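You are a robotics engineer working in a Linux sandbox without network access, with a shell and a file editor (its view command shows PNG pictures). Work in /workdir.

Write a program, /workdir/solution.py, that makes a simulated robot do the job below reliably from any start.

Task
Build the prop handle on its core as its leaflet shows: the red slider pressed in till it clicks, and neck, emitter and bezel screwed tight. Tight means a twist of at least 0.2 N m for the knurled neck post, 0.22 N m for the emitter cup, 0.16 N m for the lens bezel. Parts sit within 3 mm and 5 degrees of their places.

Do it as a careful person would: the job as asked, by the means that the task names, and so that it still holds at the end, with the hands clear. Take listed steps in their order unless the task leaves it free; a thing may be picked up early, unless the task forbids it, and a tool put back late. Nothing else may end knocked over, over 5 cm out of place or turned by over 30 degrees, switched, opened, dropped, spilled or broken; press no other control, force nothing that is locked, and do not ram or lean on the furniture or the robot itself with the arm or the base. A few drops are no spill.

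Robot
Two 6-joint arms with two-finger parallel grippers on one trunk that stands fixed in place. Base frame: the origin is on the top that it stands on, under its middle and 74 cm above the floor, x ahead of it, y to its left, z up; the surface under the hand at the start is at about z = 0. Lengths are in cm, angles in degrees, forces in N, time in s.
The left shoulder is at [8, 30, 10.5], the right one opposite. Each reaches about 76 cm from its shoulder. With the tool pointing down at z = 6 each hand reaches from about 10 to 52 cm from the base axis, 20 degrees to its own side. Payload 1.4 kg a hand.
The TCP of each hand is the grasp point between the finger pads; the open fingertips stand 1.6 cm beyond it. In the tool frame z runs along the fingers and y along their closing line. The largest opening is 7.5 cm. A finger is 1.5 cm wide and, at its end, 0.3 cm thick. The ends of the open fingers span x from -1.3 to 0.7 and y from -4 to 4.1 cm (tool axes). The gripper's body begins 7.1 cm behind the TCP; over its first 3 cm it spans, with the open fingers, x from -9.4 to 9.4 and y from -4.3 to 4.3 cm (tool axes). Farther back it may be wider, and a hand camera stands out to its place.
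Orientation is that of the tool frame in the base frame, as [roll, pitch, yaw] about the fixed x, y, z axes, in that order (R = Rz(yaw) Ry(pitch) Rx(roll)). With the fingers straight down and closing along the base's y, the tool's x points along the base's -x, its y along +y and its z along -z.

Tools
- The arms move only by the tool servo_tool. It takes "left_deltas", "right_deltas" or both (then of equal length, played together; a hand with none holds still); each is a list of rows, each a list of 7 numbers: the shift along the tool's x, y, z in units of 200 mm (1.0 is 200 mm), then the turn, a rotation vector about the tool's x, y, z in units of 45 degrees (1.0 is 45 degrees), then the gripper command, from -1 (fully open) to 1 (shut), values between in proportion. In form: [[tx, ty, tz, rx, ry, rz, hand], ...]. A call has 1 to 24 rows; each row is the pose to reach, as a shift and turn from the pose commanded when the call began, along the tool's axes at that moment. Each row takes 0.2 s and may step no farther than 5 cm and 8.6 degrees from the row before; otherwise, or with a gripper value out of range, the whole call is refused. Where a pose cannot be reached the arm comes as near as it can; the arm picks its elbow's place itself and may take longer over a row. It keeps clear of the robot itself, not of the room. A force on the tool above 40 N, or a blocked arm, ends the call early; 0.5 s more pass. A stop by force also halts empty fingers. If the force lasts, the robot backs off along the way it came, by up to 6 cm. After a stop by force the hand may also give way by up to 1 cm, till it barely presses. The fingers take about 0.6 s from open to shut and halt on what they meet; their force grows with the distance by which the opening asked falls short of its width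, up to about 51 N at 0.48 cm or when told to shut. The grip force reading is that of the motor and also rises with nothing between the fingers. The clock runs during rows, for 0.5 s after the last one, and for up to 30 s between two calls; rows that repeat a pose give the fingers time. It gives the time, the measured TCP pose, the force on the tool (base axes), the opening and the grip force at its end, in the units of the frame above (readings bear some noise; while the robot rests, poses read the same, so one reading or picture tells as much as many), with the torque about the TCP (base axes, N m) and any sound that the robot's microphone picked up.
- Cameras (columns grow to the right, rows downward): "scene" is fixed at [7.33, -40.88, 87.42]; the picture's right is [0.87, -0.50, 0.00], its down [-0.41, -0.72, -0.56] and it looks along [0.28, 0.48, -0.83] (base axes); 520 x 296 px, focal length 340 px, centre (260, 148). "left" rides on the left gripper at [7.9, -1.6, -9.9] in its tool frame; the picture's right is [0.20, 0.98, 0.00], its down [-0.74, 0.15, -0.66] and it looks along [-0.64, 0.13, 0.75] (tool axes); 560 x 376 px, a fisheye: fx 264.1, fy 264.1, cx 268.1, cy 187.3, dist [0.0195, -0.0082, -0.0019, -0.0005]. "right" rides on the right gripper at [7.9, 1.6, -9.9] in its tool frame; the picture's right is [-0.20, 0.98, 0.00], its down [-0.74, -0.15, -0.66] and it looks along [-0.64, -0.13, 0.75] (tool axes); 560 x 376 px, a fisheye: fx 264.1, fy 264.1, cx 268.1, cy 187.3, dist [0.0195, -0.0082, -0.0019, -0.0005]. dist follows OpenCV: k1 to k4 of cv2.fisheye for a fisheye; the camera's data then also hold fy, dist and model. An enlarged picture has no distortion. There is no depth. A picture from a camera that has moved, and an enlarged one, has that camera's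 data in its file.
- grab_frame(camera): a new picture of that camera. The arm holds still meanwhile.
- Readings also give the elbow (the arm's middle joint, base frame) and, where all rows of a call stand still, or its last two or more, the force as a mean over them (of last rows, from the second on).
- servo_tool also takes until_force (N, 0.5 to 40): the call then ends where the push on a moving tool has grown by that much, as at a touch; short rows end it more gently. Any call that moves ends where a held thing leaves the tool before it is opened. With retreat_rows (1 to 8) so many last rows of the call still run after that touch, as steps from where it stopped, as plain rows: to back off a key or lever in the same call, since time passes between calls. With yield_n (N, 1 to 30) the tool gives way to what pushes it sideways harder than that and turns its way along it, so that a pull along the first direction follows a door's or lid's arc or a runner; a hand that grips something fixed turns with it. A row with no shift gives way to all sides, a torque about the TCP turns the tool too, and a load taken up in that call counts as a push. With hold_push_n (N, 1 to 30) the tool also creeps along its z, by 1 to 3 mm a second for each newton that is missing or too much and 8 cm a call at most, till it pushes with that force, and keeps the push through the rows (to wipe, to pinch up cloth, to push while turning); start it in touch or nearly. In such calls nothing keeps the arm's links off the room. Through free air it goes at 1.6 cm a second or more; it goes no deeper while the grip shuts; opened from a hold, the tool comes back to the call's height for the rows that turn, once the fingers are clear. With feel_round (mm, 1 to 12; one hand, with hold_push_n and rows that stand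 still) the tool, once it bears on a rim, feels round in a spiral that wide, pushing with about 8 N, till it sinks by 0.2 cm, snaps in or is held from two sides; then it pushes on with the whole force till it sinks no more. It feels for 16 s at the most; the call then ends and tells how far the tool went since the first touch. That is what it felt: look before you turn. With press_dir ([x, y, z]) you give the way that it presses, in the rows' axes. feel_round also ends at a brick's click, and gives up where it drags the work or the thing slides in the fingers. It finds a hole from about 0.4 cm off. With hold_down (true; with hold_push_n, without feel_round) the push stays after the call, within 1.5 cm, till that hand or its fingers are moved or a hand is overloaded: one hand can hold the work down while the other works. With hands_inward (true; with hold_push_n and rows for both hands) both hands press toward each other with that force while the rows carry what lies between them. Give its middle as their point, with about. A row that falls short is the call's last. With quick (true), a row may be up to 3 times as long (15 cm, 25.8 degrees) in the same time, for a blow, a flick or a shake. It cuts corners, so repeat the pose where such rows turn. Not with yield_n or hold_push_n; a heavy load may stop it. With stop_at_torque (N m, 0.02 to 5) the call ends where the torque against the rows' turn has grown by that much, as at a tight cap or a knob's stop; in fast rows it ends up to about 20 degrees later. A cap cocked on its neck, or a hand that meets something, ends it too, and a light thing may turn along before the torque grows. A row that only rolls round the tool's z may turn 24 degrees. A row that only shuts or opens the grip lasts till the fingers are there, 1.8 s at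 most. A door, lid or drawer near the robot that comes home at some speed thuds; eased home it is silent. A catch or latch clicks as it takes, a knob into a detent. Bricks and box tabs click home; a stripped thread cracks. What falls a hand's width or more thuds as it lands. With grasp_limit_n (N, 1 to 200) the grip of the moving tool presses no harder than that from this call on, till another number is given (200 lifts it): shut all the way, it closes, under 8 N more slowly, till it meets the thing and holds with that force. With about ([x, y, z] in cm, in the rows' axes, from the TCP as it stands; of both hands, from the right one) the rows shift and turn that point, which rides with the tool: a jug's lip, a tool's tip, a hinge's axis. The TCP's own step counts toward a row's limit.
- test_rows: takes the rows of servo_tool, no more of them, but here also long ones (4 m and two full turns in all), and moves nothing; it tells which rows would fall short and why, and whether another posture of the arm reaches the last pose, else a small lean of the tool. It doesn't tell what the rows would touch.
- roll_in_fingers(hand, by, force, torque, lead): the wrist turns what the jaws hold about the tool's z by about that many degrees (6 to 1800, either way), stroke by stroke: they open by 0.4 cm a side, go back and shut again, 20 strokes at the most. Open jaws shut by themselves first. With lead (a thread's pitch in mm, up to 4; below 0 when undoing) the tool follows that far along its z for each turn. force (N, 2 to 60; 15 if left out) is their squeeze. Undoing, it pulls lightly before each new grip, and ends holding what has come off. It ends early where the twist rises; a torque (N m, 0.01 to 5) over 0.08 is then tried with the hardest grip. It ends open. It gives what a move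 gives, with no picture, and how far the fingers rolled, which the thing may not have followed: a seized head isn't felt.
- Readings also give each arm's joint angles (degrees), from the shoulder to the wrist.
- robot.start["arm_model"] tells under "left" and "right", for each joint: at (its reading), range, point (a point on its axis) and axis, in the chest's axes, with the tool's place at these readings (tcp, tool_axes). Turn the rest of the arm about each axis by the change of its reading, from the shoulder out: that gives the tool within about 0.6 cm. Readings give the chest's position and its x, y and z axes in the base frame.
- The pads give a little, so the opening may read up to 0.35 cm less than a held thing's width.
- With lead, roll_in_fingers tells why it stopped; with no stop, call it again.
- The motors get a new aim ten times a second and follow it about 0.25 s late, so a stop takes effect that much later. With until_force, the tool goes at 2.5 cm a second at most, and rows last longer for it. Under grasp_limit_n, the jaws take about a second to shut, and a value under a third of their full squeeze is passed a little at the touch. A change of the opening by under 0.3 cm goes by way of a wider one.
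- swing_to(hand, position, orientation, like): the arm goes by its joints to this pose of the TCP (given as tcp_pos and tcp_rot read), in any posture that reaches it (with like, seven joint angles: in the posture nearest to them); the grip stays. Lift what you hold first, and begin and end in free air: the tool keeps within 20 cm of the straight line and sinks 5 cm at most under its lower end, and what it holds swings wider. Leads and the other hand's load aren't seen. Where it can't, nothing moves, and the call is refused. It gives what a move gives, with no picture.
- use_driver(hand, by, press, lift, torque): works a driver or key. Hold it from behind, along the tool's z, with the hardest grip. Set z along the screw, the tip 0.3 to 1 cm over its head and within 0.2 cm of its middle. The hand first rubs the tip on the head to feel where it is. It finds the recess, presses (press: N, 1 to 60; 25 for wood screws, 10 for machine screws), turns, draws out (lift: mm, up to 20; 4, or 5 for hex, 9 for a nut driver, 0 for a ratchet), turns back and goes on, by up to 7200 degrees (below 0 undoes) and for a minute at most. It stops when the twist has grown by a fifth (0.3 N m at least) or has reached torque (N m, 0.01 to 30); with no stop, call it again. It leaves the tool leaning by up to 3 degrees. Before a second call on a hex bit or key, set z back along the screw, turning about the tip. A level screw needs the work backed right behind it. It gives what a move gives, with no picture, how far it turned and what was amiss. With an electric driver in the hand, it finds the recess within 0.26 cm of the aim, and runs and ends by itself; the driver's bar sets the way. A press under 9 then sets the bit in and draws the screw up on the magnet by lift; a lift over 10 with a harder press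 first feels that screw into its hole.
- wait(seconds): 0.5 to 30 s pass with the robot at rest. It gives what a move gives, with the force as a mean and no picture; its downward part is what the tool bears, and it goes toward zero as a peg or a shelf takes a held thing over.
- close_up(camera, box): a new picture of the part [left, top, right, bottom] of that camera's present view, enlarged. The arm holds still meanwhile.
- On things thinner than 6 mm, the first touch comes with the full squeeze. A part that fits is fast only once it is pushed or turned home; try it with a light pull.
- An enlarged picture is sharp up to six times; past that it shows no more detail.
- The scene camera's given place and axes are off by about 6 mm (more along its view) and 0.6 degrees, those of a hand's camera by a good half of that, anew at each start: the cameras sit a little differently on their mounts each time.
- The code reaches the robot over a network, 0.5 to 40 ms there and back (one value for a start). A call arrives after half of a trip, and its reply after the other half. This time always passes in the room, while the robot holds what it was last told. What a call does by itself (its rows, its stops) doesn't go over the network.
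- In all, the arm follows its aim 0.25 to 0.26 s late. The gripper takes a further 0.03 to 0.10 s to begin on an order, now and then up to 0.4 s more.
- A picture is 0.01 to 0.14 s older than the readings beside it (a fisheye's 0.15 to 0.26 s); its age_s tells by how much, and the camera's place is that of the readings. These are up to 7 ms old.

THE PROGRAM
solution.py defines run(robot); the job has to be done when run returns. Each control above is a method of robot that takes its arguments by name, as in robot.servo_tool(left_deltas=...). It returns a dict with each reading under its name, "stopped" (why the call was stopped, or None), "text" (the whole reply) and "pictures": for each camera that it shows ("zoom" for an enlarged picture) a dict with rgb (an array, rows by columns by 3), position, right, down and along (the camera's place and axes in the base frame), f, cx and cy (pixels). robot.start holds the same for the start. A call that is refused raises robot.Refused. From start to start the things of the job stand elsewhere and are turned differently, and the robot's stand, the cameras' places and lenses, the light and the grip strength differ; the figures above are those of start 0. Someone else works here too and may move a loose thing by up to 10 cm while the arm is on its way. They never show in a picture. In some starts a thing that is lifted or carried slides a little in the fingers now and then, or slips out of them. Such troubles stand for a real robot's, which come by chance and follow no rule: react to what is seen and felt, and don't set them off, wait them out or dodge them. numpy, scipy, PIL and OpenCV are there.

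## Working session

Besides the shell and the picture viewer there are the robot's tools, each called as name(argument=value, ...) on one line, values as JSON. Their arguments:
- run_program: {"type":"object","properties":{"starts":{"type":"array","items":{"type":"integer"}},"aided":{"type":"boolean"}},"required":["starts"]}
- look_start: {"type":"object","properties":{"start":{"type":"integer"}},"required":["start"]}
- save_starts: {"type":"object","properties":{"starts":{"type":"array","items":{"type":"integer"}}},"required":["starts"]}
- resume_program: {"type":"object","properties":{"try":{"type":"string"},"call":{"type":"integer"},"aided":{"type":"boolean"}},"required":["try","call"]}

Start 0 reads:
time: 0.0
left_tcp_pos: [39.82, 29.78, 13.14]
left_tcp_rot: [-179.8, 0.1, -179.9]
left_contact_force: [0.3, -0.4, -0.7]
left_moment: [-0.01, 0.0, 0.03]
left_finger_gap: 7.5
left_finger_force: 0.0
left_joint angles: [0.2, 24.9, 0.0, 72.7, 82.3, 89.8, 0.3]
left_elbow: [18.78, 29.9, 34.79]
right_tcp_pos: [39.87, -29.79, 13.08]
right_tcp_rot: [179.9, 0.2, 179.9]
right_contact_force: [0.6, 0.7, -0.8]
right_moment: [0.0, -0.04, 0.01]
right_finger_gap: 7.49
right_finger_force: 0.2
right_joint angles: [0.2, 24.9, 0.0, 72.8, 82.1, 89.9, 0.3]
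right_elbow: [19.01, -29.91, 34.49]
chest position: [-0.01, -0.01, 10.49]
chest axes: [[1.0, 0.0, 0.0], [0.0, 1.0, 0.0], [0.0, 0.0, 1.0]]
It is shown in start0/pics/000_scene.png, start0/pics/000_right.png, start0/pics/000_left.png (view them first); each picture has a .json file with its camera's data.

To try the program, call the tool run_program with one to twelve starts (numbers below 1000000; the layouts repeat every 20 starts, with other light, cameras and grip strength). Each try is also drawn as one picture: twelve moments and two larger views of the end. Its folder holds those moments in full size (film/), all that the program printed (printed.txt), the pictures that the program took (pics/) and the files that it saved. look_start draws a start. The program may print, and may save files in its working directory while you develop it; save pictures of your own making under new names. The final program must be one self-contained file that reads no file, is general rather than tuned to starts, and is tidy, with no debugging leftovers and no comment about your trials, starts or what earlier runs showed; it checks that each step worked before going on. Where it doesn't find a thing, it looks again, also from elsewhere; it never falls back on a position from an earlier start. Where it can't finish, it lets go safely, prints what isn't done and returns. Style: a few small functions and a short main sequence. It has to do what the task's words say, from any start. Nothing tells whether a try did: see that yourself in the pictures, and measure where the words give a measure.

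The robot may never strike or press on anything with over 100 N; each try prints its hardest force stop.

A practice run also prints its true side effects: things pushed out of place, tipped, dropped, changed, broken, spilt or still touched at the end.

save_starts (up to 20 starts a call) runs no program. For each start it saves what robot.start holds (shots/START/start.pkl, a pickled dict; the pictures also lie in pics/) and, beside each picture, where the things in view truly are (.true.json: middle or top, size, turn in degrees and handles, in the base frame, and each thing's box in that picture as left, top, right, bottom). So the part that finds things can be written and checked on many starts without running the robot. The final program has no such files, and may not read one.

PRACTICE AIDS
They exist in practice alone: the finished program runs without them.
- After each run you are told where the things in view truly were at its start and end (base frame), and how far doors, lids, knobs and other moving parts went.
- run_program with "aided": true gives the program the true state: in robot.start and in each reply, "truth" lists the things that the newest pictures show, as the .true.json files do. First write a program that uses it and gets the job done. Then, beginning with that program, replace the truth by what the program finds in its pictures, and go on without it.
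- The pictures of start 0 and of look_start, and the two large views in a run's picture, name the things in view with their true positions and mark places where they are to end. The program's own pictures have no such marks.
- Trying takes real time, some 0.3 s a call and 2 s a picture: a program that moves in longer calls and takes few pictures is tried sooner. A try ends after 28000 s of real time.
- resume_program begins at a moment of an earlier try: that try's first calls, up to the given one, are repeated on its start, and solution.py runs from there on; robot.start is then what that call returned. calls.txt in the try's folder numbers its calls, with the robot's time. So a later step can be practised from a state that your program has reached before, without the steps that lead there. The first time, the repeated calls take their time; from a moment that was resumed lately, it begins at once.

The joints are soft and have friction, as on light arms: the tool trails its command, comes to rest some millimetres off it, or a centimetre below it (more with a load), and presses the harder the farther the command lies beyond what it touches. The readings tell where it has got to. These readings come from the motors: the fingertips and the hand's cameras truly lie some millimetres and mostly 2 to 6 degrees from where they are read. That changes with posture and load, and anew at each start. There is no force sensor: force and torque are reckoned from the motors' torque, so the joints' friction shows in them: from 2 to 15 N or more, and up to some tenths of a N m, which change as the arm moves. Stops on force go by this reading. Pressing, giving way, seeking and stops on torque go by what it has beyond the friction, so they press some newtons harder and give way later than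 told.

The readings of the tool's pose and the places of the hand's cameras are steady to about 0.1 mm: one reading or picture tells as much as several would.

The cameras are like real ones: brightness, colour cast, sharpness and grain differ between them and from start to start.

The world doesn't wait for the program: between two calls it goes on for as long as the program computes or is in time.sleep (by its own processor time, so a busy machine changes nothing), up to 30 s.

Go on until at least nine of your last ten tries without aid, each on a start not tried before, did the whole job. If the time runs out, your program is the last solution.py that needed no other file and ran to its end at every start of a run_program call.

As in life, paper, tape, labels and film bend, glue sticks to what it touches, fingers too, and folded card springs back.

```bash
cd /workdir; ls -laR . | head -50; cat start0/pics/*.json; nproc; free -g; python3 -c "import cv2, numpy, scipy; print(cv2.__version__, numpy.__version__, scipy.__version__)"
```

```text
.:
total 16
drwxr-xr-x  4 agent agent 4096 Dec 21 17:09 .
drwxr-xr-x 22 root  root  4096 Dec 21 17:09 ..
drwxr-xr-x  2 agent agent 4096 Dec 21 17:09 pics
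drwxr-xr-x  3 agent agent 4096 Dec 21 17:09 start0

./pics:
total 8
drwxr-xr-x 2 agent agent 4096 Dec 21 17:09 .
drwxr-xr-x 4 agent agent 4096 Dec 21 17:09 ..

./start0:
total 12
drwxr-xr-x 3 agent agent 4096 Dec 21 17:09 .
drwxr-xr-x 4 agent agent 4096 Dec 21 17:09 ..
drwxr-xr-x 2 agent agent 4096 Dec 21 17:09 pics

./start0/pics:
total 780
drwxr-xr-x 2 agent agent   4096 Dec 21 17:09 .
drwxr-xr-x 3 agent agent   4096 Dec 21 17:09 ..
-rw-r--r-- 1 agent agent    272 Jan  1  1970 000_left.json
-rw-r--r-- 1 agent agent 259638 Jan  1  1970 000_left.png
-rw-r--r-- 1 agent agent    275 Jan  1  1970 000_right.json
-rw-r--r-- 1 agent agent 250497 Jan  1  1970 000_right.png
-rw-r--r-- 1 agent agent    195 Jan  1  1970 000_scene.json
-rw-r--r-- 1 agent agent 261313 Jan  1  1970 000_scene.png
{"position": [31.74, 28.14, 23.07], "right": [-0.2042, 0.9789, -0.0056], "down": [0.7375, 0.1575, 0.6566], "along": [0.6437, 0.13, -0.7542], "f": 264.1, "cx": 268.1, "cy": 187.3, "fy": 264.1, "dist": [0.0195, -0.0082, -0.0019, -0.0005], "model": "fisheye", "age_s": 0.241}{"position": [31.89, -28.05, 23.01], "right": [0.2056, 0.9787, 0.0018], "down": [0.7358, -0.1558, 0.6591], "along": [0.6453, -0.1342, -0.7521], "f": 264.1, "cx": 268.1, "cy": 187.3, "fy": 264.1, "dist": [0.0195, -0.0082, -0.0019, -0.0005], "model": "fisheye", "age_s": 0.184}{"position": [7.33, -40.88, 87.42], "right": [0.8684, -0.4959, 0.0], "down": [-0.4119, -0.7213, -0.5569], "along": [0.2761, 0.4836, -0.8306], "f": 339.7, "cx": 260.0, "cy": 148.0, "age_s": 0.062}2
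               total        used        free      shared  buff/cache   available
Mem:               3           0           3           0           0           3
Swap:              0           0           0
4.12.0 2.3.5 1.16.1
```

View /workdir/start0/pics/000_scene.png

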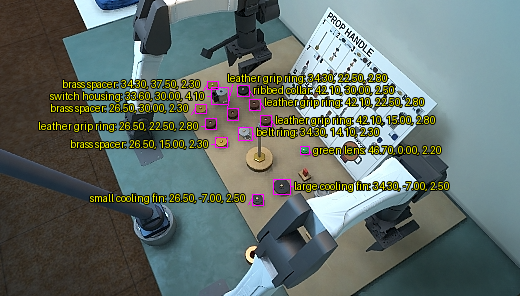

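View /workdir/start0/pics/000_right.png

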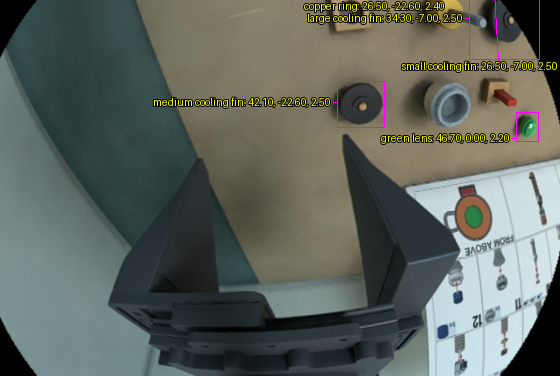

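View /workdir/start0/pics/000_left.png

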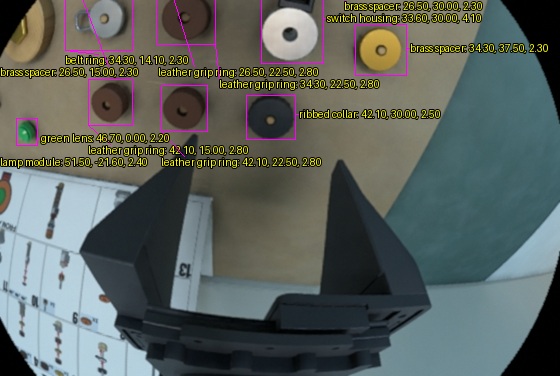

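save_starts(starts=[0,1,2,3,4,5,6,7,8,9,10,11,12,13,14,15,16,17,18,19])

```text
shots/0: start.pkl, pics/000_scene.true.json, pics/000_right.true.json, pics/000_left.true.json
shots/1: start.pkl, pics/000_scene.true.json, pics/000_right.true.json, pics/000_left.true.json
shots/2: start.pkl, pics/000_scene.true.json, pics/000_right.true.json, pics/000_left.true.json
shots/3: start.pkl, pics/000_scene.true.json, pics/000_right.true.json, pics/000_left.true.json
shots/4: start.pkl, pics/000_scene.true.json, pics/000_right.true.json, pics/000_left.true.json
shots/5: start.pkl, pics/000_scene.true.json, pics/000_right.true.json, pics/000_left.true.json
shots/6: start.pkl, pics/000_scene.true.json, pics/000_right.true.json, pics/000_left.true.json
shots/7: start.pkl, pics/000_scene.true.json, pics/000_right.true.json, pics/000_left.true.json
shots/8: start.pkl, pics/000_scene.true.json, pics/000_right.true.json, pics/000_left.true.json
shots/9: start.pkl, pics/000_scene.true.json, pics/000_right.true.json, pics/000_left.true.json
shots/10: start.pkl, pics/000_scene.true.json, pics/000_right.true.json, pics/000_left.true.json
shots/11: start.pkl, pics/000_scene.true.json, pics/000_right.true.json, pics/000_left.true.json
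shots/12: start.pkl, pics/000_scene.true.json, pics/000_right.true.json, pics/000_left.true.json
shots/13: start.pkl, pics/000_scene.true.json, pics/000_right.true.json, pics/000_left.true.json
shots/14: start.pkl, pics/000_scene.true.json, pics/000_right.true.json, pics/000_left.true.json
shots/15: start.pkl, pics/000_scene.true.json, pics/000_right.true.json, pics/000_left.true.json
shots/16: start.pkl, pics/000_scene.true.json, pics/000_right.true.json, pics/000_left.true.json
shots/17: start.pkl, pics/000_scene.true.json, pics/000_right.true.json, pics/000_left.true.json
shots/18: start.pkl, pics/000_scene.true.json, pics/000_right.true.json, pics/000_left.true.json
shots/19: start.pkl, pics/000_scene.true.json, pics/000_right.true.json, pics/000_left.true.json
```

look_start(start=1)

```text
time: 0.0
left_tcp_pos: [39.69, 29.8, 13.2]
left_tcp_rot: [-179.9, -0.2, -179.8]
left_contact_force: [0.2, -0.1, -0.8]
left_moment: [0.0, -0.01, -0.03]
left_finger_gap: 7.5
left_finger_force: 0.1
left_joint angles: [0.2, 25.0, 0.0, 72.5, 82.8, 89.9, 0.4]
left_elbow: [19.14, 29.96, 34.37]
right_tcp_pos: [39.89, -29.83, 13.08]
right_tcp_rot: [-180.0, 0.2, 179.5]
right_contact_force: [0.4, -0.5, 0.0]
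right_moment: [0.0, 0.0, 0.01]
right_finger_gap: 7.52
right_finger_force: 0.0
right_joint angles: [0.2, 24.9, 0.0, 72.8, 82.1, 90.0, 0.7]
right_elbow: [19.28, -29.87, 34.5]
chest position: [0.01, -0.01, 10.52]
chest axes: [[1.0, 0.0, 0.0], [0.0, 1.0, 0.0], [0.0, 0.0, 1.0]]
pictures: runs/002_start1/pics/000_scene.png, runs/002_start1/pics/000_right.png, runs/002_start1/pics/000_left.png
```

```bash
cd /workdir; ls shots/0 shots/0/pics; for c in scene right left; do echo; echo $c; python3 -c "
import json
d=json.load(open('shots/0/pics/000_$c.true.json'))
print(type(d))
if isinstance(d,dict):
    for k,v in d.items():
        if isinstance(v,list):
            for x in v: print(k,x)
        else: print(k,v)
else:
    for x in d: print(x)
"; done; python3 -c "
import pickle
d=pickle.load(open('shots/0/start.pkl','rb'))
for k,v in d.items():
    if k=='pictures':
        for c,p in v.items(): print(c,{kk:(vv if kk!='rgb' else vv.shape) for kk,vv in p.items()})
    else: print(k,repr(v))
"
```

```text
shots/0:
pics
start.pkl

shots/0/pics:
000_left.json
000_left.png
000_left.true.json
000_right.json
000_right.png
000_right.true.json
000_scene.json
000_scene.png
000_scene.true.json

scene
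<class 'dict'>
time_s 0.0
things {'name': 'belt ring', 'centre': [34.3, 14.1, 2.3], 'size': [5.3, 3.3, 0.5], 'yaw': -90.0, 'tilt': 0, 'foot_top_z': [2.0, 2.5], 'box': [238, 127, 252, 140]}
things {'name': 'ribbed collar', 'centre': [42.1, 30.0, 2.5], 'size': [4.0, 3.8, 1.0], 'yaw': -90.0, 'tilt': 0, 'foot_top_z': [2.0, 3.0], 'box': [237, 85, 249, 96]}
things {'name': 'leather grip ring', 'centre': [26.5, 22.5, 2.8], 'size': [3.5, 3.3, 1.6], 'yaw': -90.0, 'tilt': 0, 'foot_top_z': [2.0, 3.6], 'box': [205, 118, 216, 129]}
things {'name': 'brass spacer', 'centre': [34.3, 37.5, 2.3], 'size': [3.6, 3.4, 0.5], 'yaw': -90.0, 'tilt': 0, 'foot_top_z': [2.0, 2.5], 'box': [207, 81, 218, 89]}
things {'name': 'leather grip ring', 'centre': [42.1, 15.0, 2.8], 'size': [3.5, 3.3, 1.6], 'yaw': -90.0, 'tilt': 0, 'foot_top_z': [2.0, 3.6], 'box': [260, 115, 271, 126]}
things {'name': 'brass spacer', 'centre': [26.5, 30.0, 2.3], 'size': [3.6, 3.4, 0.5], 'yaw': -90.0, 'tilt': 0, 'foot_top_z': [2.0, 2.5], 'box': [195, 104, 206, 113]}
things {'name': 'leather grip ring', 'centre': [34.3, 22.5, 2.8], 'size': [3.5, 3.3, 1.6], 'yaw': -90.0, 'tilt': 0, 'foot_top_z': [2.0, 3.6], 'box': [227, 108, 238, 120]}
things {'name': 'brass spacer', 'centre': [26.5, 15.0, 2.3], 'size': [3.6, 3.4, 0.5], 'yaw': -90.0, 'tilt': 0, 'foot_top_z': [2.0, 2.5], 'box': [215, 137, 227, 147]}
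things {'name': 'leather grip ring', 'centre': [42.1, 22.5, 2.8], 'size': [3.5, 3.3, 1.6], 'yaw': -90.0, 'tilt': 0, 'foot_top_z': [2.0, 3.6], 'box': [249, 99, 260, 110]}
things {'name': 'switch housing', 'centre': [33.6, 30.0, 4.1], 'size': [3.5, 4.8, 4.2], 'yaw': -90.0, 'tilt': 0, 'foot_top_z': [2.0, 6.2], 'box': [211, 87, 228, 104]}
things {'name': 'copper ring', 'centre': [26.5, -22.6, 2.4], 'size': [3.5, 3.3, 0.7], 'yaw': -90.0, 'tilt': 0, 'foot_top_z': [2.0, 2.7]}
things {'name': 'small cooling fin', 'centre': [26.5, -7.0, 2.5], 'size': [3.0, 3.0, 1.0], 'yaw': -90.0, 'tilt': 0, 'foot_top_z': [2.0, 3.0], 'box': [252, 194, 263, 205]}
things {'name': 'medium cooling fin', 'centre': [42.1, -22.6, 2.5], 'size': [3.8, 3.8, 1.0], 'yaw': -90.0, 'tilt': 0, 'foot_top_z': [2.0, 3.0]}
things {'name': 'large cooling fin', 'centre': [34.3, -7.0, 2.5], 'size': [4.6, 4.6, 1.0], 'yaw': -90.0, 'tilt': 0, 'foot_top_z': [2.0, 3.0], 'box': [273, 179, 290, 194]}
things {'name': 'lamp module', 'centre': [51.5, -21.6, 2.4], 'size': [2.7, 2.7, 2.3], 'yaw': 124.0, 'tilt': 0, 'foot_top_z': [1.2, 3.5]}
things {'name': 'green lens', 'centre': [46.7, 0.0, 2.2], 'size': [2.7, 2.7, 2.0], 'yaw': 127.0, 'tilt': 0, 'foot_top_z': [1.2, 3.3], 'box': [300, 146, 309, 154]}

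right
<class 'dict'>
time_s 0.0
things {'name': 'belt ring', 'centre': [34.3, 14.1, 2.3], 'size': [5.3, 3.3, 0.5], 'yaw': -90.0, 'tilt': 0, 'foot_top_z': [2.0, 2.5]}
things {'name': 'ribbed collar', 'centre': [42.1, 30.0, 2.5], 'size': [4.0, 3.8, 1.0], 'yaw': -90.0, 'tilt': 0, 'foot_top_z': [2.0, 3.0]}
things {'name': 'leather grip ring', 'centre': [26.5, 22.5, 2.8], 'size': [3.5, 3.3, 1.6], 'yaw': -90.0, 'tilt': 0, 'foot_top_z': [2.0, 3.6]}
things {'name': 'brass spacer', 'centre': [34.3, 37.5, 2.3], 'size': [3.6, 3.4, 0.5], 'yaw': -90.0, 'tilt': 0, 'foot_top_z': [2.0, 2.5]}
things {'name': 'leather grip ring', 'centre': [42.1, 15.0, 2.8], 'size': [3.5, 3.3, 1.6], 'yaw': -90.0, 'tilt': 0, 'foot_top_z': [2.0, 3.6]}
things {'name': 'brass spacer', 'centre': [26.5, 30.0, 2.3], 'size': [3.6, 3.4, 0.5], 'yaw': -90.0, 'tilt': 0, 'foot_top_z': [2.0, 2.5]}
things {'name': 'leather grip ring', 'centre': [34.3, 22.5, 2.8], 'size': [3.5, 3.3, 1.6], 'yaw': -90.0, 'tilt': 0, 'foot_top_z': [2.0, 3.6]}
things {'name': 'brass spacer', 'centre': [26.5, 15.0, 2.3], 'size': [3.6, 3.4, 0.5], 'yaw': -90.0, 'tilt': 0, 'foot_top_z': [2.0, 2.5]}
things {'name': 'leather grip ring', 'centre': [42.1, 22.5, 2.8], 'size': [3.5, 3.3, 1.6], 'yaw': -90.0, 'tilt': 0, 'foot_top_z': [2.0, 3.6]}
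things {'name': 'switch housing', 'centre': [33.6, 30.0, 4.1], 'size': [3.5, 4.8, 4.2], 'yaw': -90.0, 'tilt': 0, 'foot_top_z': [2.0, 6.2]}
things {'name': 'copper ring', 'centre': [26.5, -22.6, 2.4], 'size': [3.5, 3.3, 0.7], 'yaw': -90.0, 'tilt': 0, 'foot_top_z': [2.0, 2.7], 'box': [304, -107, 370, -57]}
things {'name': 'small cooling fin', 'centre': [26.5, -7.0, 2.5], 'size': [3.0, 3.0, 1.0], 'yaw': -90.0, 'tilt': 0, 'foot_top_z': [2.0, 3.0], 'box': [492, -53, 505, -42]}
things {'name': 'medium cooling fin', 'centre': [42.1, -22.6, 2.5], 'size': [3.8, 3.8, 1.0], 'yaw': -90.0, 'tilt': 0, 'foot_top_z': [2.0, 3.0], 'box': [337, 81, 384, 127]}
things {'name': 'large cooling fin', 'centre': [34.3, -7.0, 2.5], 'size': [4.6, 4.6, 1.0], 'yaw': -90.0, 'tilt': 0, 'foot_top_z': [2.0, 3.0], 'box': [469, -25, 539, 59]}
things {'name': 'lamp module', 'centre': [51.5, -21.6, 2.4], 'size': [2.7, 2.7, 2.3], 'yaw': 124.0, 'tilt': 0, 'foot_top_z': [1.2, 3.5]}
things {'name': 'green lens', 'centre': [46.7, 0.0, 2.2], 'size': [2.7, 2.7, 2.0], 'yaw': 127.0, 'tilt': 0, 'foot_top_z': [1.2, 3.3], 'box': [516, 112, 538, 141]}

left
<class 'dict'>
time_s 0.0
things {'name': 'belt ring', 'centre': [34.3, 14.1, 2.3], 'size': [5.3, 3.3, 0.5], 'yaw': -90.0, 'tilt': 0, 'foot_top_z': [2.0, 2.5], 'box': [65, -10, 132, 50]}
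things {'name': 'ribbed collar', 'centre': [42.1, 30.0, 2.5], 'size': [4.0, 3.8, 1.0], 'yaw': -90.0, 'tilt': 0, 'foot_top_z': [2.0, 3.0], 'box': [246, 95, 295, 139]}
things {'name': 'leather grip ring', 'centre': [26.5, 22.5, 2.8], 'size': [3.5, 3.3, 1.6], 'yaw': -90.0, 'tilt': 0, 'foot_top_z': [2.0, 3.6], 'box': [158, -108, 231, -52]}
things {'name': 'brass spacer', 'centre': [34.3, 37.5, 2.3], 'size': [3.6, 3.4, 0.5], 'yaw': -90.0, 'tilt': 0, 'foot_top_z': [2.0, 2.5], 'box': [355, 24, 406, 75]}
things {'name': 'leather grip ring', 'centre': [42.1, 15.0, 2.8], 'size': [3.5, 3.3, 1.6], 'yaw': -90.0, 'tilt': 0, 'foot_top_z': [2.0, 3.6], 'box': [88, 79, 132, 125]}
things {'name': 'brass spacer', 'centre': [26.5, 30.0, 2.3], 'size': [3.6, 3.4, 0.5], 'yaw': -90.0, 'tilt': 0, 'foot_top_z': [2.0, 2.5], 'box': [280, -93, 340, -44]}
things {'name': 'leather grip ring', 'centre': [34.3, 22.5, 2.8], 'size': [3.5, 3.3, 1.6], 'yaw': -90.0, 'tilt': 0, 'foot_top_z': [2.0, 3.6], 'box': [156, -9, 215, 44]}
things {'name': 'brass spacer', 'centre': [26.5, 15.0, 2.3], 'size': [3.6, 3.4, 0.5], 'yaw': -90.0, 'tilt': 0, 'foot_top_z': [2.0, 2.5], 'box': [70, -97, 146, -33]}
things {'name': 'leather grip ring', 'centre': [42.1, 22.5, 2.8], 'size': [3.5, 3.3, 1.6], 'yaw': -90.0, 'tilt': 0, 'foot_top_z': [2.0, 3.6], 'box': [161, 85, 207, 131]}
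things {'name': 'switch housing', 'centre': [33.6, 30.0, 4.1], 'size': [3.5, 4.8, 4.2], 'yaw': -90.0, 'tilt': 0, 'foot_top_z': [2.0, 6.2], 'box': [261, -18, 323, 63]}
things {'name': 'copper ring', 'centre': [26.5, -22.6, 2.4], 'size': [3.5, 3.3, 0.7], 'yaw': -90.0, 'tilt': 0, 'foot_top_z': [2.0, 2.7]}
things {'name': 'small cooling fin', 'centre': [26.5, -7.0, 2.5], 'size': [3.0, 3.0, 1.0], 'yaw': -90.0, 'tilt': 0, 'foot_top_z': [2.0, 3.0]}
things {'name': 'medium cooling fin', 'centre': [42.1, -22.6, 2.5], 'size': [3.8, 3.8, 1.0], 'yaw': -90.0, 'tilt': 0, 'foot_top_z': [2.0, 3.0]}
things {'name': 'large cooling fin', 'centre': [34.3, -7.0, 2.5], 'size': [4.6, 4.6, 1.0], 'yaw': -90.0, 'tilt': 0, 'foot_top_z': [2.0, 3.0]}
things {'name': 'lamp module', 'centre': [51.5, -21.6, 2.4], 'size': [2.7, 2.7, 2.3], 'yaw': 124.0, 'tilt': 0, 'foot_top_z': [1.2, 3.5], 'box': [-33, 140, -24, 161]}
things {'name': 'green lens', 'centre': [46.7, 0.0, 2.2], 'size': [2.7, 2.7, 2.0], 'yaw': 127.0, 'tilt': 0, 'foot_top_z': [1.2, 3.3], 'box': [16, 118, 37, 145]}
stopped None
text 'time: 0.0\nleft_tcp_pos: [39.82, 29.78, 13.14]\nleft_tcp_rot: [-179.8, 0.1, -179.9]\nleft_contact_force: [0.3, -0.4, -0.7]\nleft_moment: [-0.01, 0.0, 0.03]\nleft_finger_gap: 7.5\nleft_finger_force: 0.0\nleft_joint angles: [0.2, 24.9, 0.0, 72.7, 82.3, 89.8, 0.3]\nleft_elbow: [18.78, 29.9, 34.79]\nright_tcp_pos: [39.87, -29.79, 13.08]\nright_tcp_rot: [179.9, 0.2, 179.9]\nright_contact_force: [0.6, 0.7, -0.8]\nright_moment: [0.0, -0.04, 0.01]\nright_finger_gap: 7.49\nright_finger_force: 0.2\nright_joint angles: [0.2, 24.9, 0.0, 72.8, 82.1, 89.9, 0.3]\nright_elbow: [19.01, -29.91, 34.49]\nchest position: [-0.01, -0.01, 10.49]\nchest axes: [[1.0, 0.0, 0.0], [0.0, 1.0, 0.0], [0.0, 0.0, 1.0]]'
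time 0.0
left_tcp_pos [39.82, 29.78, 13.14]
left_tcp_rot [-179.8, 0.1, -179.9]
left_contact_force [0.3, -0.4, -0.7]
left_moment [-0.01, 0.0, 0.03]
left_finger_gap 7.5
left_finger_force 0.0
left_joint angles [0.2, 24.9, 0.0, 72.7, 82.3, 89.8, 0.3]
left_elbow [18.78, 29.9, 34.79]
right_tcp_pos [39.87, -29.79, 13.08]
right_tcp_rot [179.9, 0.2, 179.9]
right_contact_force [0.6, 0.7, -0.8]
right_moment [0.0, -0.04, 0.01]
right_finger_gap 7.49
right_finger_force 0.2
right_joint angles [0.2, 24.9, 0.0, 72.8, 82.1, 89.9, 0.3]
right_elbow [19.01, -29.91, 34.49]
chest position [-0.01, -0.01, 10.49]
chest axes [[1.0, 0.0, 0.0], [0.0, 1.0, 0.0], [0.0, 0.0, 1.0]]
scene {'position': array([  7.33, -40.88,  87.42]), 'right': array([ 0.8684, -0.4959,  0.    ]), 'down': array([-0.4119, -0.7213, -0.5569]), 'along': array([ 0.2761,  0.4836, -0.8306]), 'f': 339.7, 'cx': 260.0, 'cy': 148.0, 'age_s': 0.062, 'rgb': (296, 520, 3)}
right {'position': array([ 31.89, -28.05,  23.01]), 'right': array([0.2056, 0.9787, 0.0018]), 'down': array([ 0.7358, -0.1558,  0.6591]), 'along': array([ 0.6453, -0.1342, -0.7521]), 'f': 264.1, 'cx': 268.1, 'cy': 187.3, 'fy': 264.1, 'dist': array([ 0.0195, -0.0082, -0.0019, -0.0005]), 'model': 'fisheye', 'age_s': 0.184, 'rgb': (376, 560, 3)}
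left {'position': array([31.74, 28.14, 23.07]), 'right': array([-0.2042,  0.9789, -0.0056]), 'down': array([0.7375, 0.1575, 0.6566]), 'along': array([ 0.6437,  0.13  , -0.7542]), 'f': 264.1, 'cx': 268.1, 'cy': 187.3, 'fy': 264.1, 'dist': array([ 0.0195, -0.0082, -0.0019, -0.0005]), 'model': 'fisheye', 'age_s': 0.241, 'rgb': (376, 560, 3)}
arm_model {'left': {'at': [0.23, 24.86, 0.0, 72.75, 82.34, 89.75, 0.34], 'range': [[-148.0, 173.0], [-88.0, 118.0], [0.0, 0.0], [2.0, 175.0], [-88.0, 88.0], [2.0, 178.0], [-118.0, 118.0]], 'point': [[6.0, 30.0, -4.09], [8.0, 29.99, 0.0], [8.0, 29.99, 0.0], [19.1, 29.95, 23.96], [44.18, 29.85, 26.66], [48.13, 29.83, 19.27], [44.19, 29.83, 15.73]], 'axis': [[0.0, 0.0, -1.0], [0.004, 1.0, 0.0], [0.0, 0.0, 0.0], [0.004, 1.0, 0.0], [0.004, 1.0, 0.0], [1.0, -0.004, 0.0009], [-0.0009, 0.0043, 1.0]], 'slides': [False, False, False, False, False, False, False], 'tcp': [39.8, 29.77, 2.63], 'tool_axes': [[-1.0, -0.002, -0.0009], [-0.002, 1.0, -0.0043], [0.0009, -0.0043, -1.0]]}, 'right': {'at': [0.22, 24.88, 0.0, 72.81, 82.11, 89.86, 0.35], 'range': [[-148.0, 173.0], [-88.0, 118.0], [0.0, 0.0], [2.0, 175.0], [-88.0, 88.0], [2.0, 178.0], [-118.0, 118.0]], 'point': [[6.0, -30.0, -4.09], [8.0, -29.99, 0.0], [8.0, -29.99, 0.0], [19.11, -29.95, 23.95], [44.19, -29.85, 26.62], [48.16, -29.84, 19.24], [44.23, -29.84, 15.69]], 'axis': [[0.0, 0.0, 1.0], [-0.0039, 1.0, 0.0], [0.0, 0.0, 0.0], [-0.0039, 1.0, 0.0], [-0.0039, 1.0, 0.0], [-1.0, -0.0039, -0.0034], [0.0034, 0.0024, -1.0]], 'slides': [False, False, False, False, False, False, False], 'tcp': [39.87, -29.8, 2.58], 'tool_axes': [[-1.0, 0.0022, -0.0034], [0.0021, 1.0, 0.0024], [0.0034, 0.0024, -1.0]]}}
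```

View /workdir/shots/0/pics/000_scene.png

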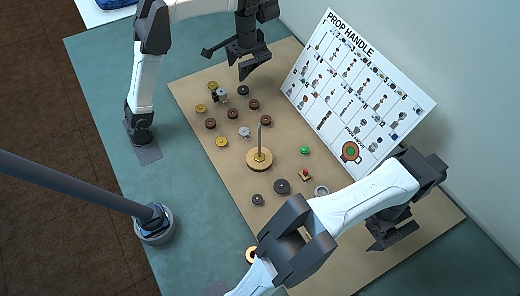

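```bash
cd /workdir; cat > solution.py <<'EOF'
import numpy as np
def run(robot):
    print([m for m in dir(robot) if not m.startswith('_')])
    for box in ([275,0,445,180],[290,5,375,75],[345,45,430,115],[280,55,365,125],[335,105,420,180],[190,70,280,150],[235,110,335,210],[240,120,280,175]):
        r=robot.close_up(camera='scene',box=box)
        p=r['pictures']['zoom']
        print({k:(v if k!='rgb' else v.shape) for k,v in p.items()}, r['text'])
    print(robot.start.keys())
    print(robot.start.get('truth'))
EOF
python3 - <<'EOF'
import json,glob
for s in range(20):
    d=json.load(open(f'/workdir/shots/{s}/pics/000_scene.true.json'))
    print(s,[(t['name'][:9],t['centre'][:2],t['yaw']) for t in d['things']])
EOF
```

```text
0 [('belt ring', [34.3, 14.1], -90.0), ('ribbed co', [42.1, 30.0], -90.0), ('leather g', [26.5, 22.5], -90.0), ('brass spa', [34.3, 37.5], -90.0), ('leather g', [42.1, 15.0], -90.0), ('brass spa', [26.5, 30.0], -90.0), ('leather g', [34.3, 22.5], -90.0), ('brass spa', [26.5, 15.0], -90.0), ('leather g', [42.1, 22.5], -90.0), ('switch ho', [33.6, 30.0], -90.0), ('copper ri', [26.5, -22.6], -90.0), ('small coo', [26.5, -7.0], -90.0), ('medium co', [42.1, -22.6], -90.0), ('large coo', [34.3, -7.0], -90.0), ('lamp modu', [51.5, -21.6], 124.0), ('green len', [46.7, 0.0], 127.0)]
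1 [('belt ring', [34.3, 19.1], -90.0), ('ribbed co', [42.1, 35.0], -90.0), ('leather g', [26.5, 27.5], -90.0), ('brass spa', [34.3, 42.5], -90.0), ('leather g', [42.1, 20.0], -90.0), ('brass spa', [26.5, 35.0], -90.0), ('leather g', [34.3, 27.5], -90.0), ('brass spa', [26.5, 20.0], -90.0), ('leather g', [42.1, 27.5], -90.0), ('switch ho', [33.6, 35.0], -90.0), ('copper ri', [26.5, -17.6], -90.0), ('small coo', [26.5, -2.0], -90.0), ('medium co', [42.1, -17.6], -90.0), ('large coo', [34.3, -2.0], -90.0), ('lamp modu', [47.7, -19.0], 52.0), ('green len', [16.5, 9.0], 102.0)]
2 [('belt ring', [29.3, 4.1], -90.0), ('ribbed co', [37.1, 20.0], -90.0), ('leather g', [21.5, 12.5], -90.0), ('brass spa', [29.3, 27.5], -90.0), ('leather g', [37.1, 5.0], -90.0), ('brass spa', [21.5, 20.0], -90.0), ('leather g', [29.3, 12.5], -90.0), ('brass spa', [21.5, 5.0], -90.0), ('leather g', [37.1, 12.5], -90.0), ('switch ho', [28.6, 20.0], -90.0), ('copper ri', [21.5, -32.6], -90.0), ('small coo', [21.5, -17.0], -90.0), ('medium co', [37.1, -32.6], -90.0), ('large coo', [29.3, -17.0], -90.0), ('lamp modu', [12.3, -0.2], -103.0), ('green len', [18.6, -8.5], 99.0)]
3 [('belt ring', [29.3, 14.1], -90.0), ('ribbed co', [37.1, 30.0], -90.0), ('leather g', [21.5, 22.5], -90.0), ('brass spa', [29.3, 37.5], -90.0), ('leather g', [37.1, 15.0], -90.0), ('brass spa', [21.5, 30.0], -90.0), ('leather g', [29.3, 22.5], -90.0), ('brass spa', [21.5, 15.0], -90.0), ('leather g', [37.1, 22.5], -90.0), ('switch ho', [28.6, 30.0], -90.0), ('copper ri', [21.5, -22.6], -90.0), ('small coo', [21.5, -7.0], -90.0), ('medium co', [37.1, -22.6], -90.0), ('large coo', [29.3, -7.0], -90.0), ('lamp modu', [14.0, -13.7], 144.0), ('green len', [36.4, 5.7], 71.0)]
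4 [('belt ring', [34.3, 14.1], -90.0), ('ribbed co', [42.1, 30.0], -90.0), ('leather g', [26.5, 22.5], -90.0), ('brass spa', [34.3, 37.5], -90.0), ('leather g', [42.1, 15.0], -90.0), ('brass spa', [26.5, 30.0], -90.0), ('leather g', [34.3, 22.5], -90.0), ('brass spa', [26.5, 15.0], -90.0), ('leather g', [42.1, 22.5], -90.0), ('switch ho', [33.6, 30.0], -90.0), ('copper ri', [26.5, -22.6], -90.0), ('small coo', [26.5, -7.0], -90.0), ('medium co', [42.1, -22.6], -90.0), ('large coo', [34.3, -7.0], -90.0), ('lamp modu', [40.9, -29.2], 138.0), ('green len', [39.8, 0.7], -56.0)]
5 [('belt ring', [34.3, 14.1], -90.0), ('ribbed co', [42.1, 30.0], -90.0), ('leather g', [26.5, 22.5], -90.0), ('brass spa', [34.3, 37.5], -90.0), ('leather g', [42.1, 15.0], -90.0), ('brass spa', [26.5, 30.0], -90.0), ('leather g', [34.3, 22.5], -90.0), ('brass spa', [26.5, 15.0], -90.0), ('leather g', [42.1, 22.5], -90.0), ('switch ho', [33.6, 30.0], -90.0), ('copper ri', [26.5, -22.6], -90.0), ('small coo', [26.5, -7.0], -90.0), ('medium co', [42.1, -22.6], -90.0), ('large coo', [34.3, -7.0], -90.0), ('lamp modu', [35.0, -28.9], -126.0), ('green len', [18.4, -19.1], 48.0)]
6 [('belt ring', [29.3, 9.1], -90.0), ('ribbed co', [37.1, 25.0], -90.0), ('leather g', [21.5, 17.5], -90.0), ('brass spa', [29.3, 32.5], -90.0), ('leather g', [37.1, 10.0], -90.0), ('brass spa', [21.5, 25.0], -90.0), ('leather g', [29.3, 17.5], -90.0), ('brass spa', [21.5, 10.0], -90.0), ('leather g', [37.1, 17.5], -90.0), ('switch ho', [28.6, 25.0], -90.0), ('copper ri', [21.5, -27.6], -90.0), ('small coo', [21.5, -12.0], -90.0), ('medium co', [37.1, -27.6], -90.0), ('large coo', [29.3, -12.0], -90.0), ('lamp modu', [11.5, -18.0], 146.0), ('green len', [12.2, -0.7], -77.0)]
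7 [('belt ring', [34.3, 14.1], -90.0), ('ribbed co', [42.1, 30.0], -90.0), ('leather g', [26.5, 22.5], -90.0), ('brass spa', [34.3, 37.5], -90.0), ('leather g', [42.1, 15.0], -90.0), ('brass spa', [26.5, 30.0], -90.0), ('leather g', [34.3, 22.5], -90.0), ('brass spa', [26.5, 15.0], -90.0), ('leather g', [42.1, 22.5], -90.0), ('switch ho', [33.6, 30.0], -90.0), ('copper ri', [26.5, -22.6], -90.0), ('small coo', [26.5, -7.0], -90.0), ('medium co', [42.1, -22.6], -90.0), ('large coo', [34.3, -7.0], -90.0), ('lamp modu', [23.5, 2.5], -141.0), ('green len', [42.7, -32.9], 36.0)]
8 [('belt ring', [29.3, 9.1], -90.0), ('ribbed co', [37.1, 25.0], -90.0), ('brass spa', [29.3, 32.5], -90.0), ('leather g', [37.1, 10.0], -90.0), ('leather g', [29.3, 17.5], -90.0), ('brass spa', [21.5, 10.0], -90.0), ('leather g', [37.1, 17.5], -90.0), ('switch ho', [28.6, 25.0], -90.0), ('copper ri', [21.5, -27.6], -90.0), ('medium co', [37.1, -27.6], -90.0), ('large coo', [29.3, -12.0], -90.0), ('lamp modu', [39.3, -34.9], -142.0), ('green len', [41.5, -7.3], -63.0), ('switch sl', [37.1, -12.0], -90.0), ('knurled n', [29.3, -19.8], -90.0), ('emitter c', [37.1, -19.8], -90.0)]
9 [('belt ring', [34.3, 9.1], -90.0), ('ribbed co', [42.1, 25.0], -90.0), ('leather g', [26.5, 17.5], -90.0), ('brass spa', [34.3, 32.5], -90.0), ('leather g', [42.1, 10.0], -90.0), ('brass spa', [26.5, 25.0], -90.0), ('leather g', [34.3, 17.5], -90.0), ('brass spa', [26.5, 10.0], -90.0), ('leather g', [42.1, 17.5], -90.0), ('switch ho', [33.6, 25.0], -90.0), ('copper ri', [26.5, -27.6], -90.0), ('small coo', [26.5, -12.0], -90.0), ('medium co', [42.1, -27.6], -90.0), ('large coo', [34.3, -12.0], -90.0), ('lamp modu', [34.3, -46.6], -10.0), ('green len', [24.6, -36.7], 143.0)]
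10 [('belt ring', [34.3, 14.1], -90.0), ('ribbed co', [42.1, 30.0], -90.0), ('leather g', [26.5, 22.5], -90.0), ('brass spa', [34.3, 37.5], -90.0), ('leather g', [42.1, 15.0], -90.0), ('brass spa', [26.5, 30.0], -90.0), ('leather g', [34.3, 22.5], -90.0), ('brass spa', [26.5, 15.0], -90.0), ('leather g', [42.1, 22.5], -90.0), ('switch ho', [33.6, 30.0], -90.0), ('copper ri', [26.5, -22.6], -90.0), ('small coo', [26.5, -7.0], -90.0), ('medium co', [42.1, -22.6], -90.0), ('large coo', [34.3, -7.0], -90.0), ('lamp modu', [29.9, -13.4], 166.0), ('green len', [33.4, -26.8], -41.0)]
11 [('belt ring', [34.3, 14.1], -90.0), ('ribbed co', [42.1, 30.0], -90.0), ('leather g', [26.5, 22.5], -90.0), ('brass spa', [34.3, 37.5], -90.0), ('leather g', [42.1, 15.0], -90.0), ('brass spa', [26.5, 30.0], -90.0), ('leather g', [34.3, 22.5], -90.0), ('brass spa', [26.5, 15.0], -90.0), ('leather g', [42.1, 22.5], -90.0), ('switch ho', [33.6, 30.0], -90.0), ('copper ri', [26.5, -22.6], -90.0), ('small coo', [26.5, -7.0], -90.0), ('medium co', [42.1, -22.6], -90.0), ('large coo', [34.3, -7.0], -90.0), ('lamp modu', [28.8, -37.7], 22.0), ('green len', [21.3, -13.7], -38.0)]
12 [('belt ring', [34.3, 19.1], -90.0), ('ribbed co', [42.1, 35.0], -90.0), ('leather g', [26.5, 27.5], -90.0), ('brass spa', [34.3, 42.5], -90.0), ('leather g', [42.1, 20.0], -90.0), ('brass spa', [26.5, 35.0], -90.0), ('leather g', [34.3, 27.5], -90.0), ('brass spa', [26.5, 20.0], -90.0), ('leather g', [42.1, 27.5], -90.0), ('switch ho', [33.6, 35.0], -90.0), ('copper ri', [26.5, -17.6], -90.0), ('small coo', [26.5, -2.0], -90.0), ('medium co', [42.1, -17.6], -90.0), ('large coo', [34.3, -2.0], -90.0), ('lamp modu', [23.4, 13.4], -87.0), ('green len', [21.4, -0.7], 128.0)]
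13 [('belt ring', [34.3, 24.1], -90.0), ('ribbed co', [42.1, 40.0], -90.0), ('leather g', [26.5, 32.5], -90.0), ('brass spa', [34.3, 47.5], -90.0), ('leather g', [42.1, 25.0], -90.0), ('brass spa', [26.5, 40.0], -90.0), ('leather g', [34.3, 32.5], -90.0), ('brass spa', [26.5, 25.0], -90.0), ('leather g', [42.1, 32.5], -90.0), ('switch ho', [33.6, 40.0], -90.0), ('copper ri', [26.5, -12.6], -90.0), ('small coo', [26.5, 3.0], -90.0), ('medium co', [42.1, -12.6], -90.0), ('large coo', [34.3, 3.0], -90.0), ('lamp modu', [47.4, -7.1], 19.0), ('green len', [17.7, 9.6], 84.0)]
14 [('belt ring', [34.3, 14.1], -90.0), ('ribbed co', [42.1, 30.0], -90.0), ('leather g', [26.5, 22.5], -90.0), ('brass spa', [34.3, 37.5], -90.0), ('leather g', [42.1, 15.0], -90.0), ('brass spa', [26.5, 30.0], -90.0), ('leather g', [34.3, 22.5], -90.0), ('brass spa', [26.5, 15.0], -90.0), ('leather g', [42.1, 22.5], -90.0), ('switch ho', [33.6, 30.0], -90.0), ('copper ri', [26.5, -22.6], -90.0), ('small coo', [26.5, -7.0], -90.0), ('medium co', [42.1, -22.6], -90.0), ('large coo', [34.3, -7.0], -90.0), ('lamp modu', [40.7, 6.4], -151.0), ('green len', [43.3, -32.7], -43.0)]
15 [('belt ring', [34.3, 14.1], -90.0), ('ribbed co', [42.1, 30.0], -90.0), ('leather g', [26.5, 22.5], -90.0), ('brass spa', [34.3, 37.5], -90.0), ('leather g', [42.1, 15.0], -90.0), ('brass spa', [26.5, 30.0], -90.0), ('leather g', [34.3, 22.5], -90.0), ('brass spa', [26.5, 15.0], -90.0), ('leather g', [42.1, 22.5], -90.0), ('switch ho', [33.6, 30.0], -90.0), ('copper ri', [26.5, -22.6], -90.0), ('small coo', [26.5, -7.0], -90.0), ('medium co', [42.1, -22.6], -90.0), ('large coo', [34.3, -7.0], -90.0), ('lamp modu', [21.7, -16.4], 149.0), ('green len', [32.2, -28.0], 146.0)]
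16 [('belt ring', [34.3, 9.1], -90.0), ('ribbed co', [42.1, 25.0], -90.0), ('leather g', [26.5, 17.5], -90.0), ('brass spa', [34.3, 32.5], -90.0), ('leather g', [42.1, 10.0], -90.0), ('brass spa', [26.5, 25.0], -90.0), ('leather g', [34.3, 17.5], -90.0), ('brass spa', [26.5, 10.0], -90.0), ('leather g', [42.1, 17.5], -90.0), ('switch ho', [33.6, 25.0], -90.0), ('copper ri', [26.5, -27.6], -90.0), ('small coo', [26.5, -12.0], -90.0), ('medium co', [42.1, -27.6], -90.0), ('large coo', [34.3, -12.0], -90.0), ('lamp modu', [24.9, 4.1], 35.0), ('green len', [33.4, -41.7], 163.0)]
17 [('belt ring', [34.3, 14.1], -90.0), ('ribbed co', [42.1, 30.0], -90.0), ('leather g', [26.5, 22.5], -90.0), ('brass spa', [34.3, 37.5], -90.0), ('leather g', [42.1, 15.0], -90.0), ('brass spa', [26.5, 30.0], -90.0), ('leather g', [34.3, 22.5], -90.0), ('brass spa', [26.5, 15.0], -90.0), ('leather g', [42.1, 22.5], -90.0), ('switch ho', [33.6, 30.0], -90.0), ('copper ri', [26.5, -22.6], -90.0), ('small coo', [26.5, -7.0], -90.0), ('medium co', [42.1, -22.6], -90.0), ('large coo', [34.3, -7.0], -90.0), ('lamp modu', [28.3, 3.2], 163.0), ('green len', [49.6, -7.1], 4.0)]
18 [('belt ring', [34.3, 19.1], -90.0), ('ribbed co', [42.1, 35.0], -90.0), ('leather g', [26.5, 27.5], -90.0), ('brass spa', [34.3, 42.5], -90.0), ('leather g', [42.1, 20.0], -90.0), ('brass spa', [26.5, 35.0], -90.0), ('leather g', [34.3, 27.5], -90.0), ('brass spa', [26.5, 20.0], -90.0), ('leather g', [42.1, 27.5], -90.0), ('switch ho', [33.6, 35.0], -90.0), ('copper ri', [26.5, -17.6], -90.0), ('small coo', [26.5, -2.0], -90.0), ('medium co', [42.1, -17.6], -90.0), ('large coo', [34.3, -2.0], -90.0), ('lamp modu', [19.2, 10.0], 118.0), ('green len', [46.5, 3.1], -178.0)]
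19 [('belt ring', [34.3, 9.1], -90.0), ('ribbed co', [42.1, 25.0], -90.0), ('leather g', [26.5, 17.5], -90.0), ('brass spa', [34.3, 32.5], -90.0), ('leather g', [42.1, 10.0], -90.0), ('brass spa', [26.5, 25.0], -90.0), ('leather g', [34.3, 17.5], -90.0), ('brass spa', [26.5, 10.0], -90.0), ('leather g', [42.1, 17.5], -90.0), ('switch ho', [33.6, 25.0], -90.0), ('copper ri', [26.5, -27.6], -90.0), ('small coo', [26.5, -12.0], -90.0), ('medium co', [42.1, -27.6], -90.0), ('large coo', [34.3, -12.0], -90.0), ('lamp modu', [48.1, -25.2], -55.0), ('green len', [44.7, -34.8], 42.0)]
```

run_program(starts=[0], aided=true)

```text
start 0: the program ran to its end; ended at 0 s after 8 calls; force stops 0; side effects: none; picture: runs/003_start0/film.png
truly, at the start (base frame, cm): belt ring middle [34.3, 14.1, 2.3], turned -90.0 degrees; ribbed collar middle [42.1, 30.0, 2.5], turned -90.0 degrees; leather grip ring middle [26.5, 22.5, 2.8], turned -90.0 degrees; brass spacer middle [34.3, 37.5, 2.3], turned -90.0 degrees; leather grip ring middle [42.1, 15.0, 2.8], turned -90.0 degrees; brass spacer middle [26.5, 30.0, 2.3], turned -90.0 degrees; leather grip ring middle [34.3, 22.5, 2.8], turned -90.0 degrees; brass spacer middle [26.5, 15.0, 2.3], turned -90.0 degrees; leather grip ring middle [42.1, 22.5, 2.8], turned -90.0 degrees; switch housing middle [33.6, 30.0, 4.1], turned -90.0 degrees; copper ring middle [26.5, -22.6, 2.4], turned -90.0 degrees; small cooling fin middle [26.5, -7.0, 2.5], turned -90.0 degrees; medium cooling fin middle [42.1, -22.6, 2.5], turned -90.0 degrees; large cooling fin middle [34.3, -7.0, 2.5], turned -90.0 degrees; lamp module middle [51.5, -21.6, 2.4], turned 124.0 degrees; green lens middle [46.7, 0.0, 2.2], turned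 127.0 degrees
truly, at the end (base frame, cm): belt ring middle [34.3, 14.1, 2.3], turned -90.0 degrees; ribbed collar middle [42.1, 30.0, 2.5], turned -90.0 degrees; leather grip ring middle [26.5, 22.5, 2.8], turned -90.0 degrees; brass spacer middle [34.3, 37.5, 2.3], turned -90.0 degrees; leather grip ring middle [42.1, 15.0, 2.8], turned -90.0 degrees; brass spacer middle [26.5, 30.0, 2.3], turned -90.0 degrees; leather grip ring middle [34.3, 22.5, 2.8], turned -90.0 degrees; brass spacer middle [26.5, 15.0, 2.3], turned -90.0 degrees; leather grip ring middle [42.1, 22.5, 2.8], turned -90.0 degrees; switch housing middle [33.6, 30.0, 4.1], turned -90.0 degrees; copper ring middle [26.5, -22.6, 2.4], turned -90.0 degrees; small cooling fin middle [26.5, -7.0, 2.5], turned -90.0 degrees; medium cooling fin middle [42.1, -22.6, 2.5], turned -90.0 degrees; large cooling fin middle [34.3, -7.0, 2.5], turned -90.0 degrees; lamp module middle [51.5, -21.6, 2.4], turned 124.0 degrees; green lens middle [46.7, 0.0, 2.2], turned 127.0 degrees
ime', 'left_tcp_pos', 'left_tcp_rot', 'left_contact_force', 'left_moment', 'left_finger_gap', 'left_finger_force', 'left_joint angles', 'left_elbow', 'right_tcp_pos', 'right_tcp_rot', 'right_contact_force', 'right_moment', 'right_finger_gap', 'right_finger_force', 'right_joint angles', 'right_elbow', 'chest position', 'chest axes', 'truth', 'pictures', 'arm_model'])
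[{'name': 'belt ring', 'centre': [34.3, 14.1, 2.3], 'size': [5.3, 3.3, 0.5], 'yaw': -90.0, 'tilt': 0, 'foot_top_z': [2.0, 2.5]}, {'name': 'ribbed collar', 'centre': [42.1, 30.0, 2.5], 'size': [4.0, 3.8, 1.0], 'yaw': -90.0, 'tilt': 0, 'foot_top_z': [2.0, 3.0]}, {'name': 'leather grip ring', 'centre': [26.5, 22.5, 2.8], 'size': [3.5, 3.3, 1.6], 'yaw': -90.0, 'tilt': 0, 'foot_top_z': [2.0, 3.6]}, {'name': 'brass spacer', 'centre': [34.3, 37.5, 2.3], 'size': [3.6, 3.4, 0.5], 'yaw': -90.0, 'tilt': 0, 'foot_top_z': [2.0, 2.5]}, {'name': 'leather grip ring', 'centre': [42.1, 15.0, 2.8], 'size': [3.5, 3.3, 1.6], 'yaw': -90.0, 'tilt': 0, 'foot_top_z': [2.0, 3.6]}, {'name': 'brass spacer', 'centre': [26.5, 30.0, 2.3], 'size': [3.6, 3.4, 0.5], 'yaw': -90.0, 'tilt': 0, 'foot_top_z': [2.0, 2.5]}, {'name': 'leather grip ring', 'centre': [34.3, 22.5, 2.8], 'size': [3.5, 3.3, 1.6], 'yaw': -90.0, 'tilt': 0, 'foot_top_z': [2.0, 3.6]}, {'name': 'brass spacer', 'centre': [26.5, 15.0, 2.3], 'size': [3.6, 3.4, 0.5], 'yaw': -90.0, 'tilt': 0, 'foot_top_z': [2.0, 2.5]}, {'name': 'leather grip ring', 'centre': [42.1, 22.5, 2.8], 'size': [3.5, 3.3, 1.6], 'yaw': -90.0, 'tilt': 0, 'foot_top_z': [2.0, 3.6]}, {'name': 'switch housing', 'centre': [33.6, 30.0, 4.1], 'size': [3.5, 4.8, 4.2], 'yaw': -90.0, 'tilt': 0, 'foot_top_z': [2.0, 6.2]}, {'name': 'copper ring', 'centre': [26.5, -22.6, 2.4], 'size': [3.5, 3.3, 0.7], 'yaw': -90.0, 'tilt': 0, 'foot_top_z': [2.0, 2.7]}, {'name': 'small cooling fin', 'centre': [26.5, -7.0, 2.5], 'size': [3.0, 3.0, 1.0], 'yaw': -90.0, 'tilt': 0, 'foot_top_z': [2.0, 3.0]}, {'name': 'medium cooling fin', 'centre': [42.1, -22.6, 2.5], 'size': [3.8, 3.8, 1.0], 'yaw': -90.0, 'tilt': 0, 'foot_top_z': [2.0, 3.0]}, {'name': 'large cooling fin', 'centre': [34.3, -7.0, 2.5], 'size':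 [4.6, 4.6, 1.0], 'yaw': -90.0, 'tilt': 0, 'foot_top_z': [2.0, 3.0]}, {'name': 'lamp module', 'centre': [51.5, -21.6, 2.4], 'size': [2.7, 2.7, 2.3], 'yaw': 124.0, 'tilt': 0, 'foot_top_z': [1.2, 3.5]}, {'name': 'green lens', 'centre': [46.7, 0.0, 2.2], 'size': [2.7, 2.7, 2.0], 'yaw': 127.0, 'tilt': 0, 'foot_top_z': [1.2, 3.3]}]
```

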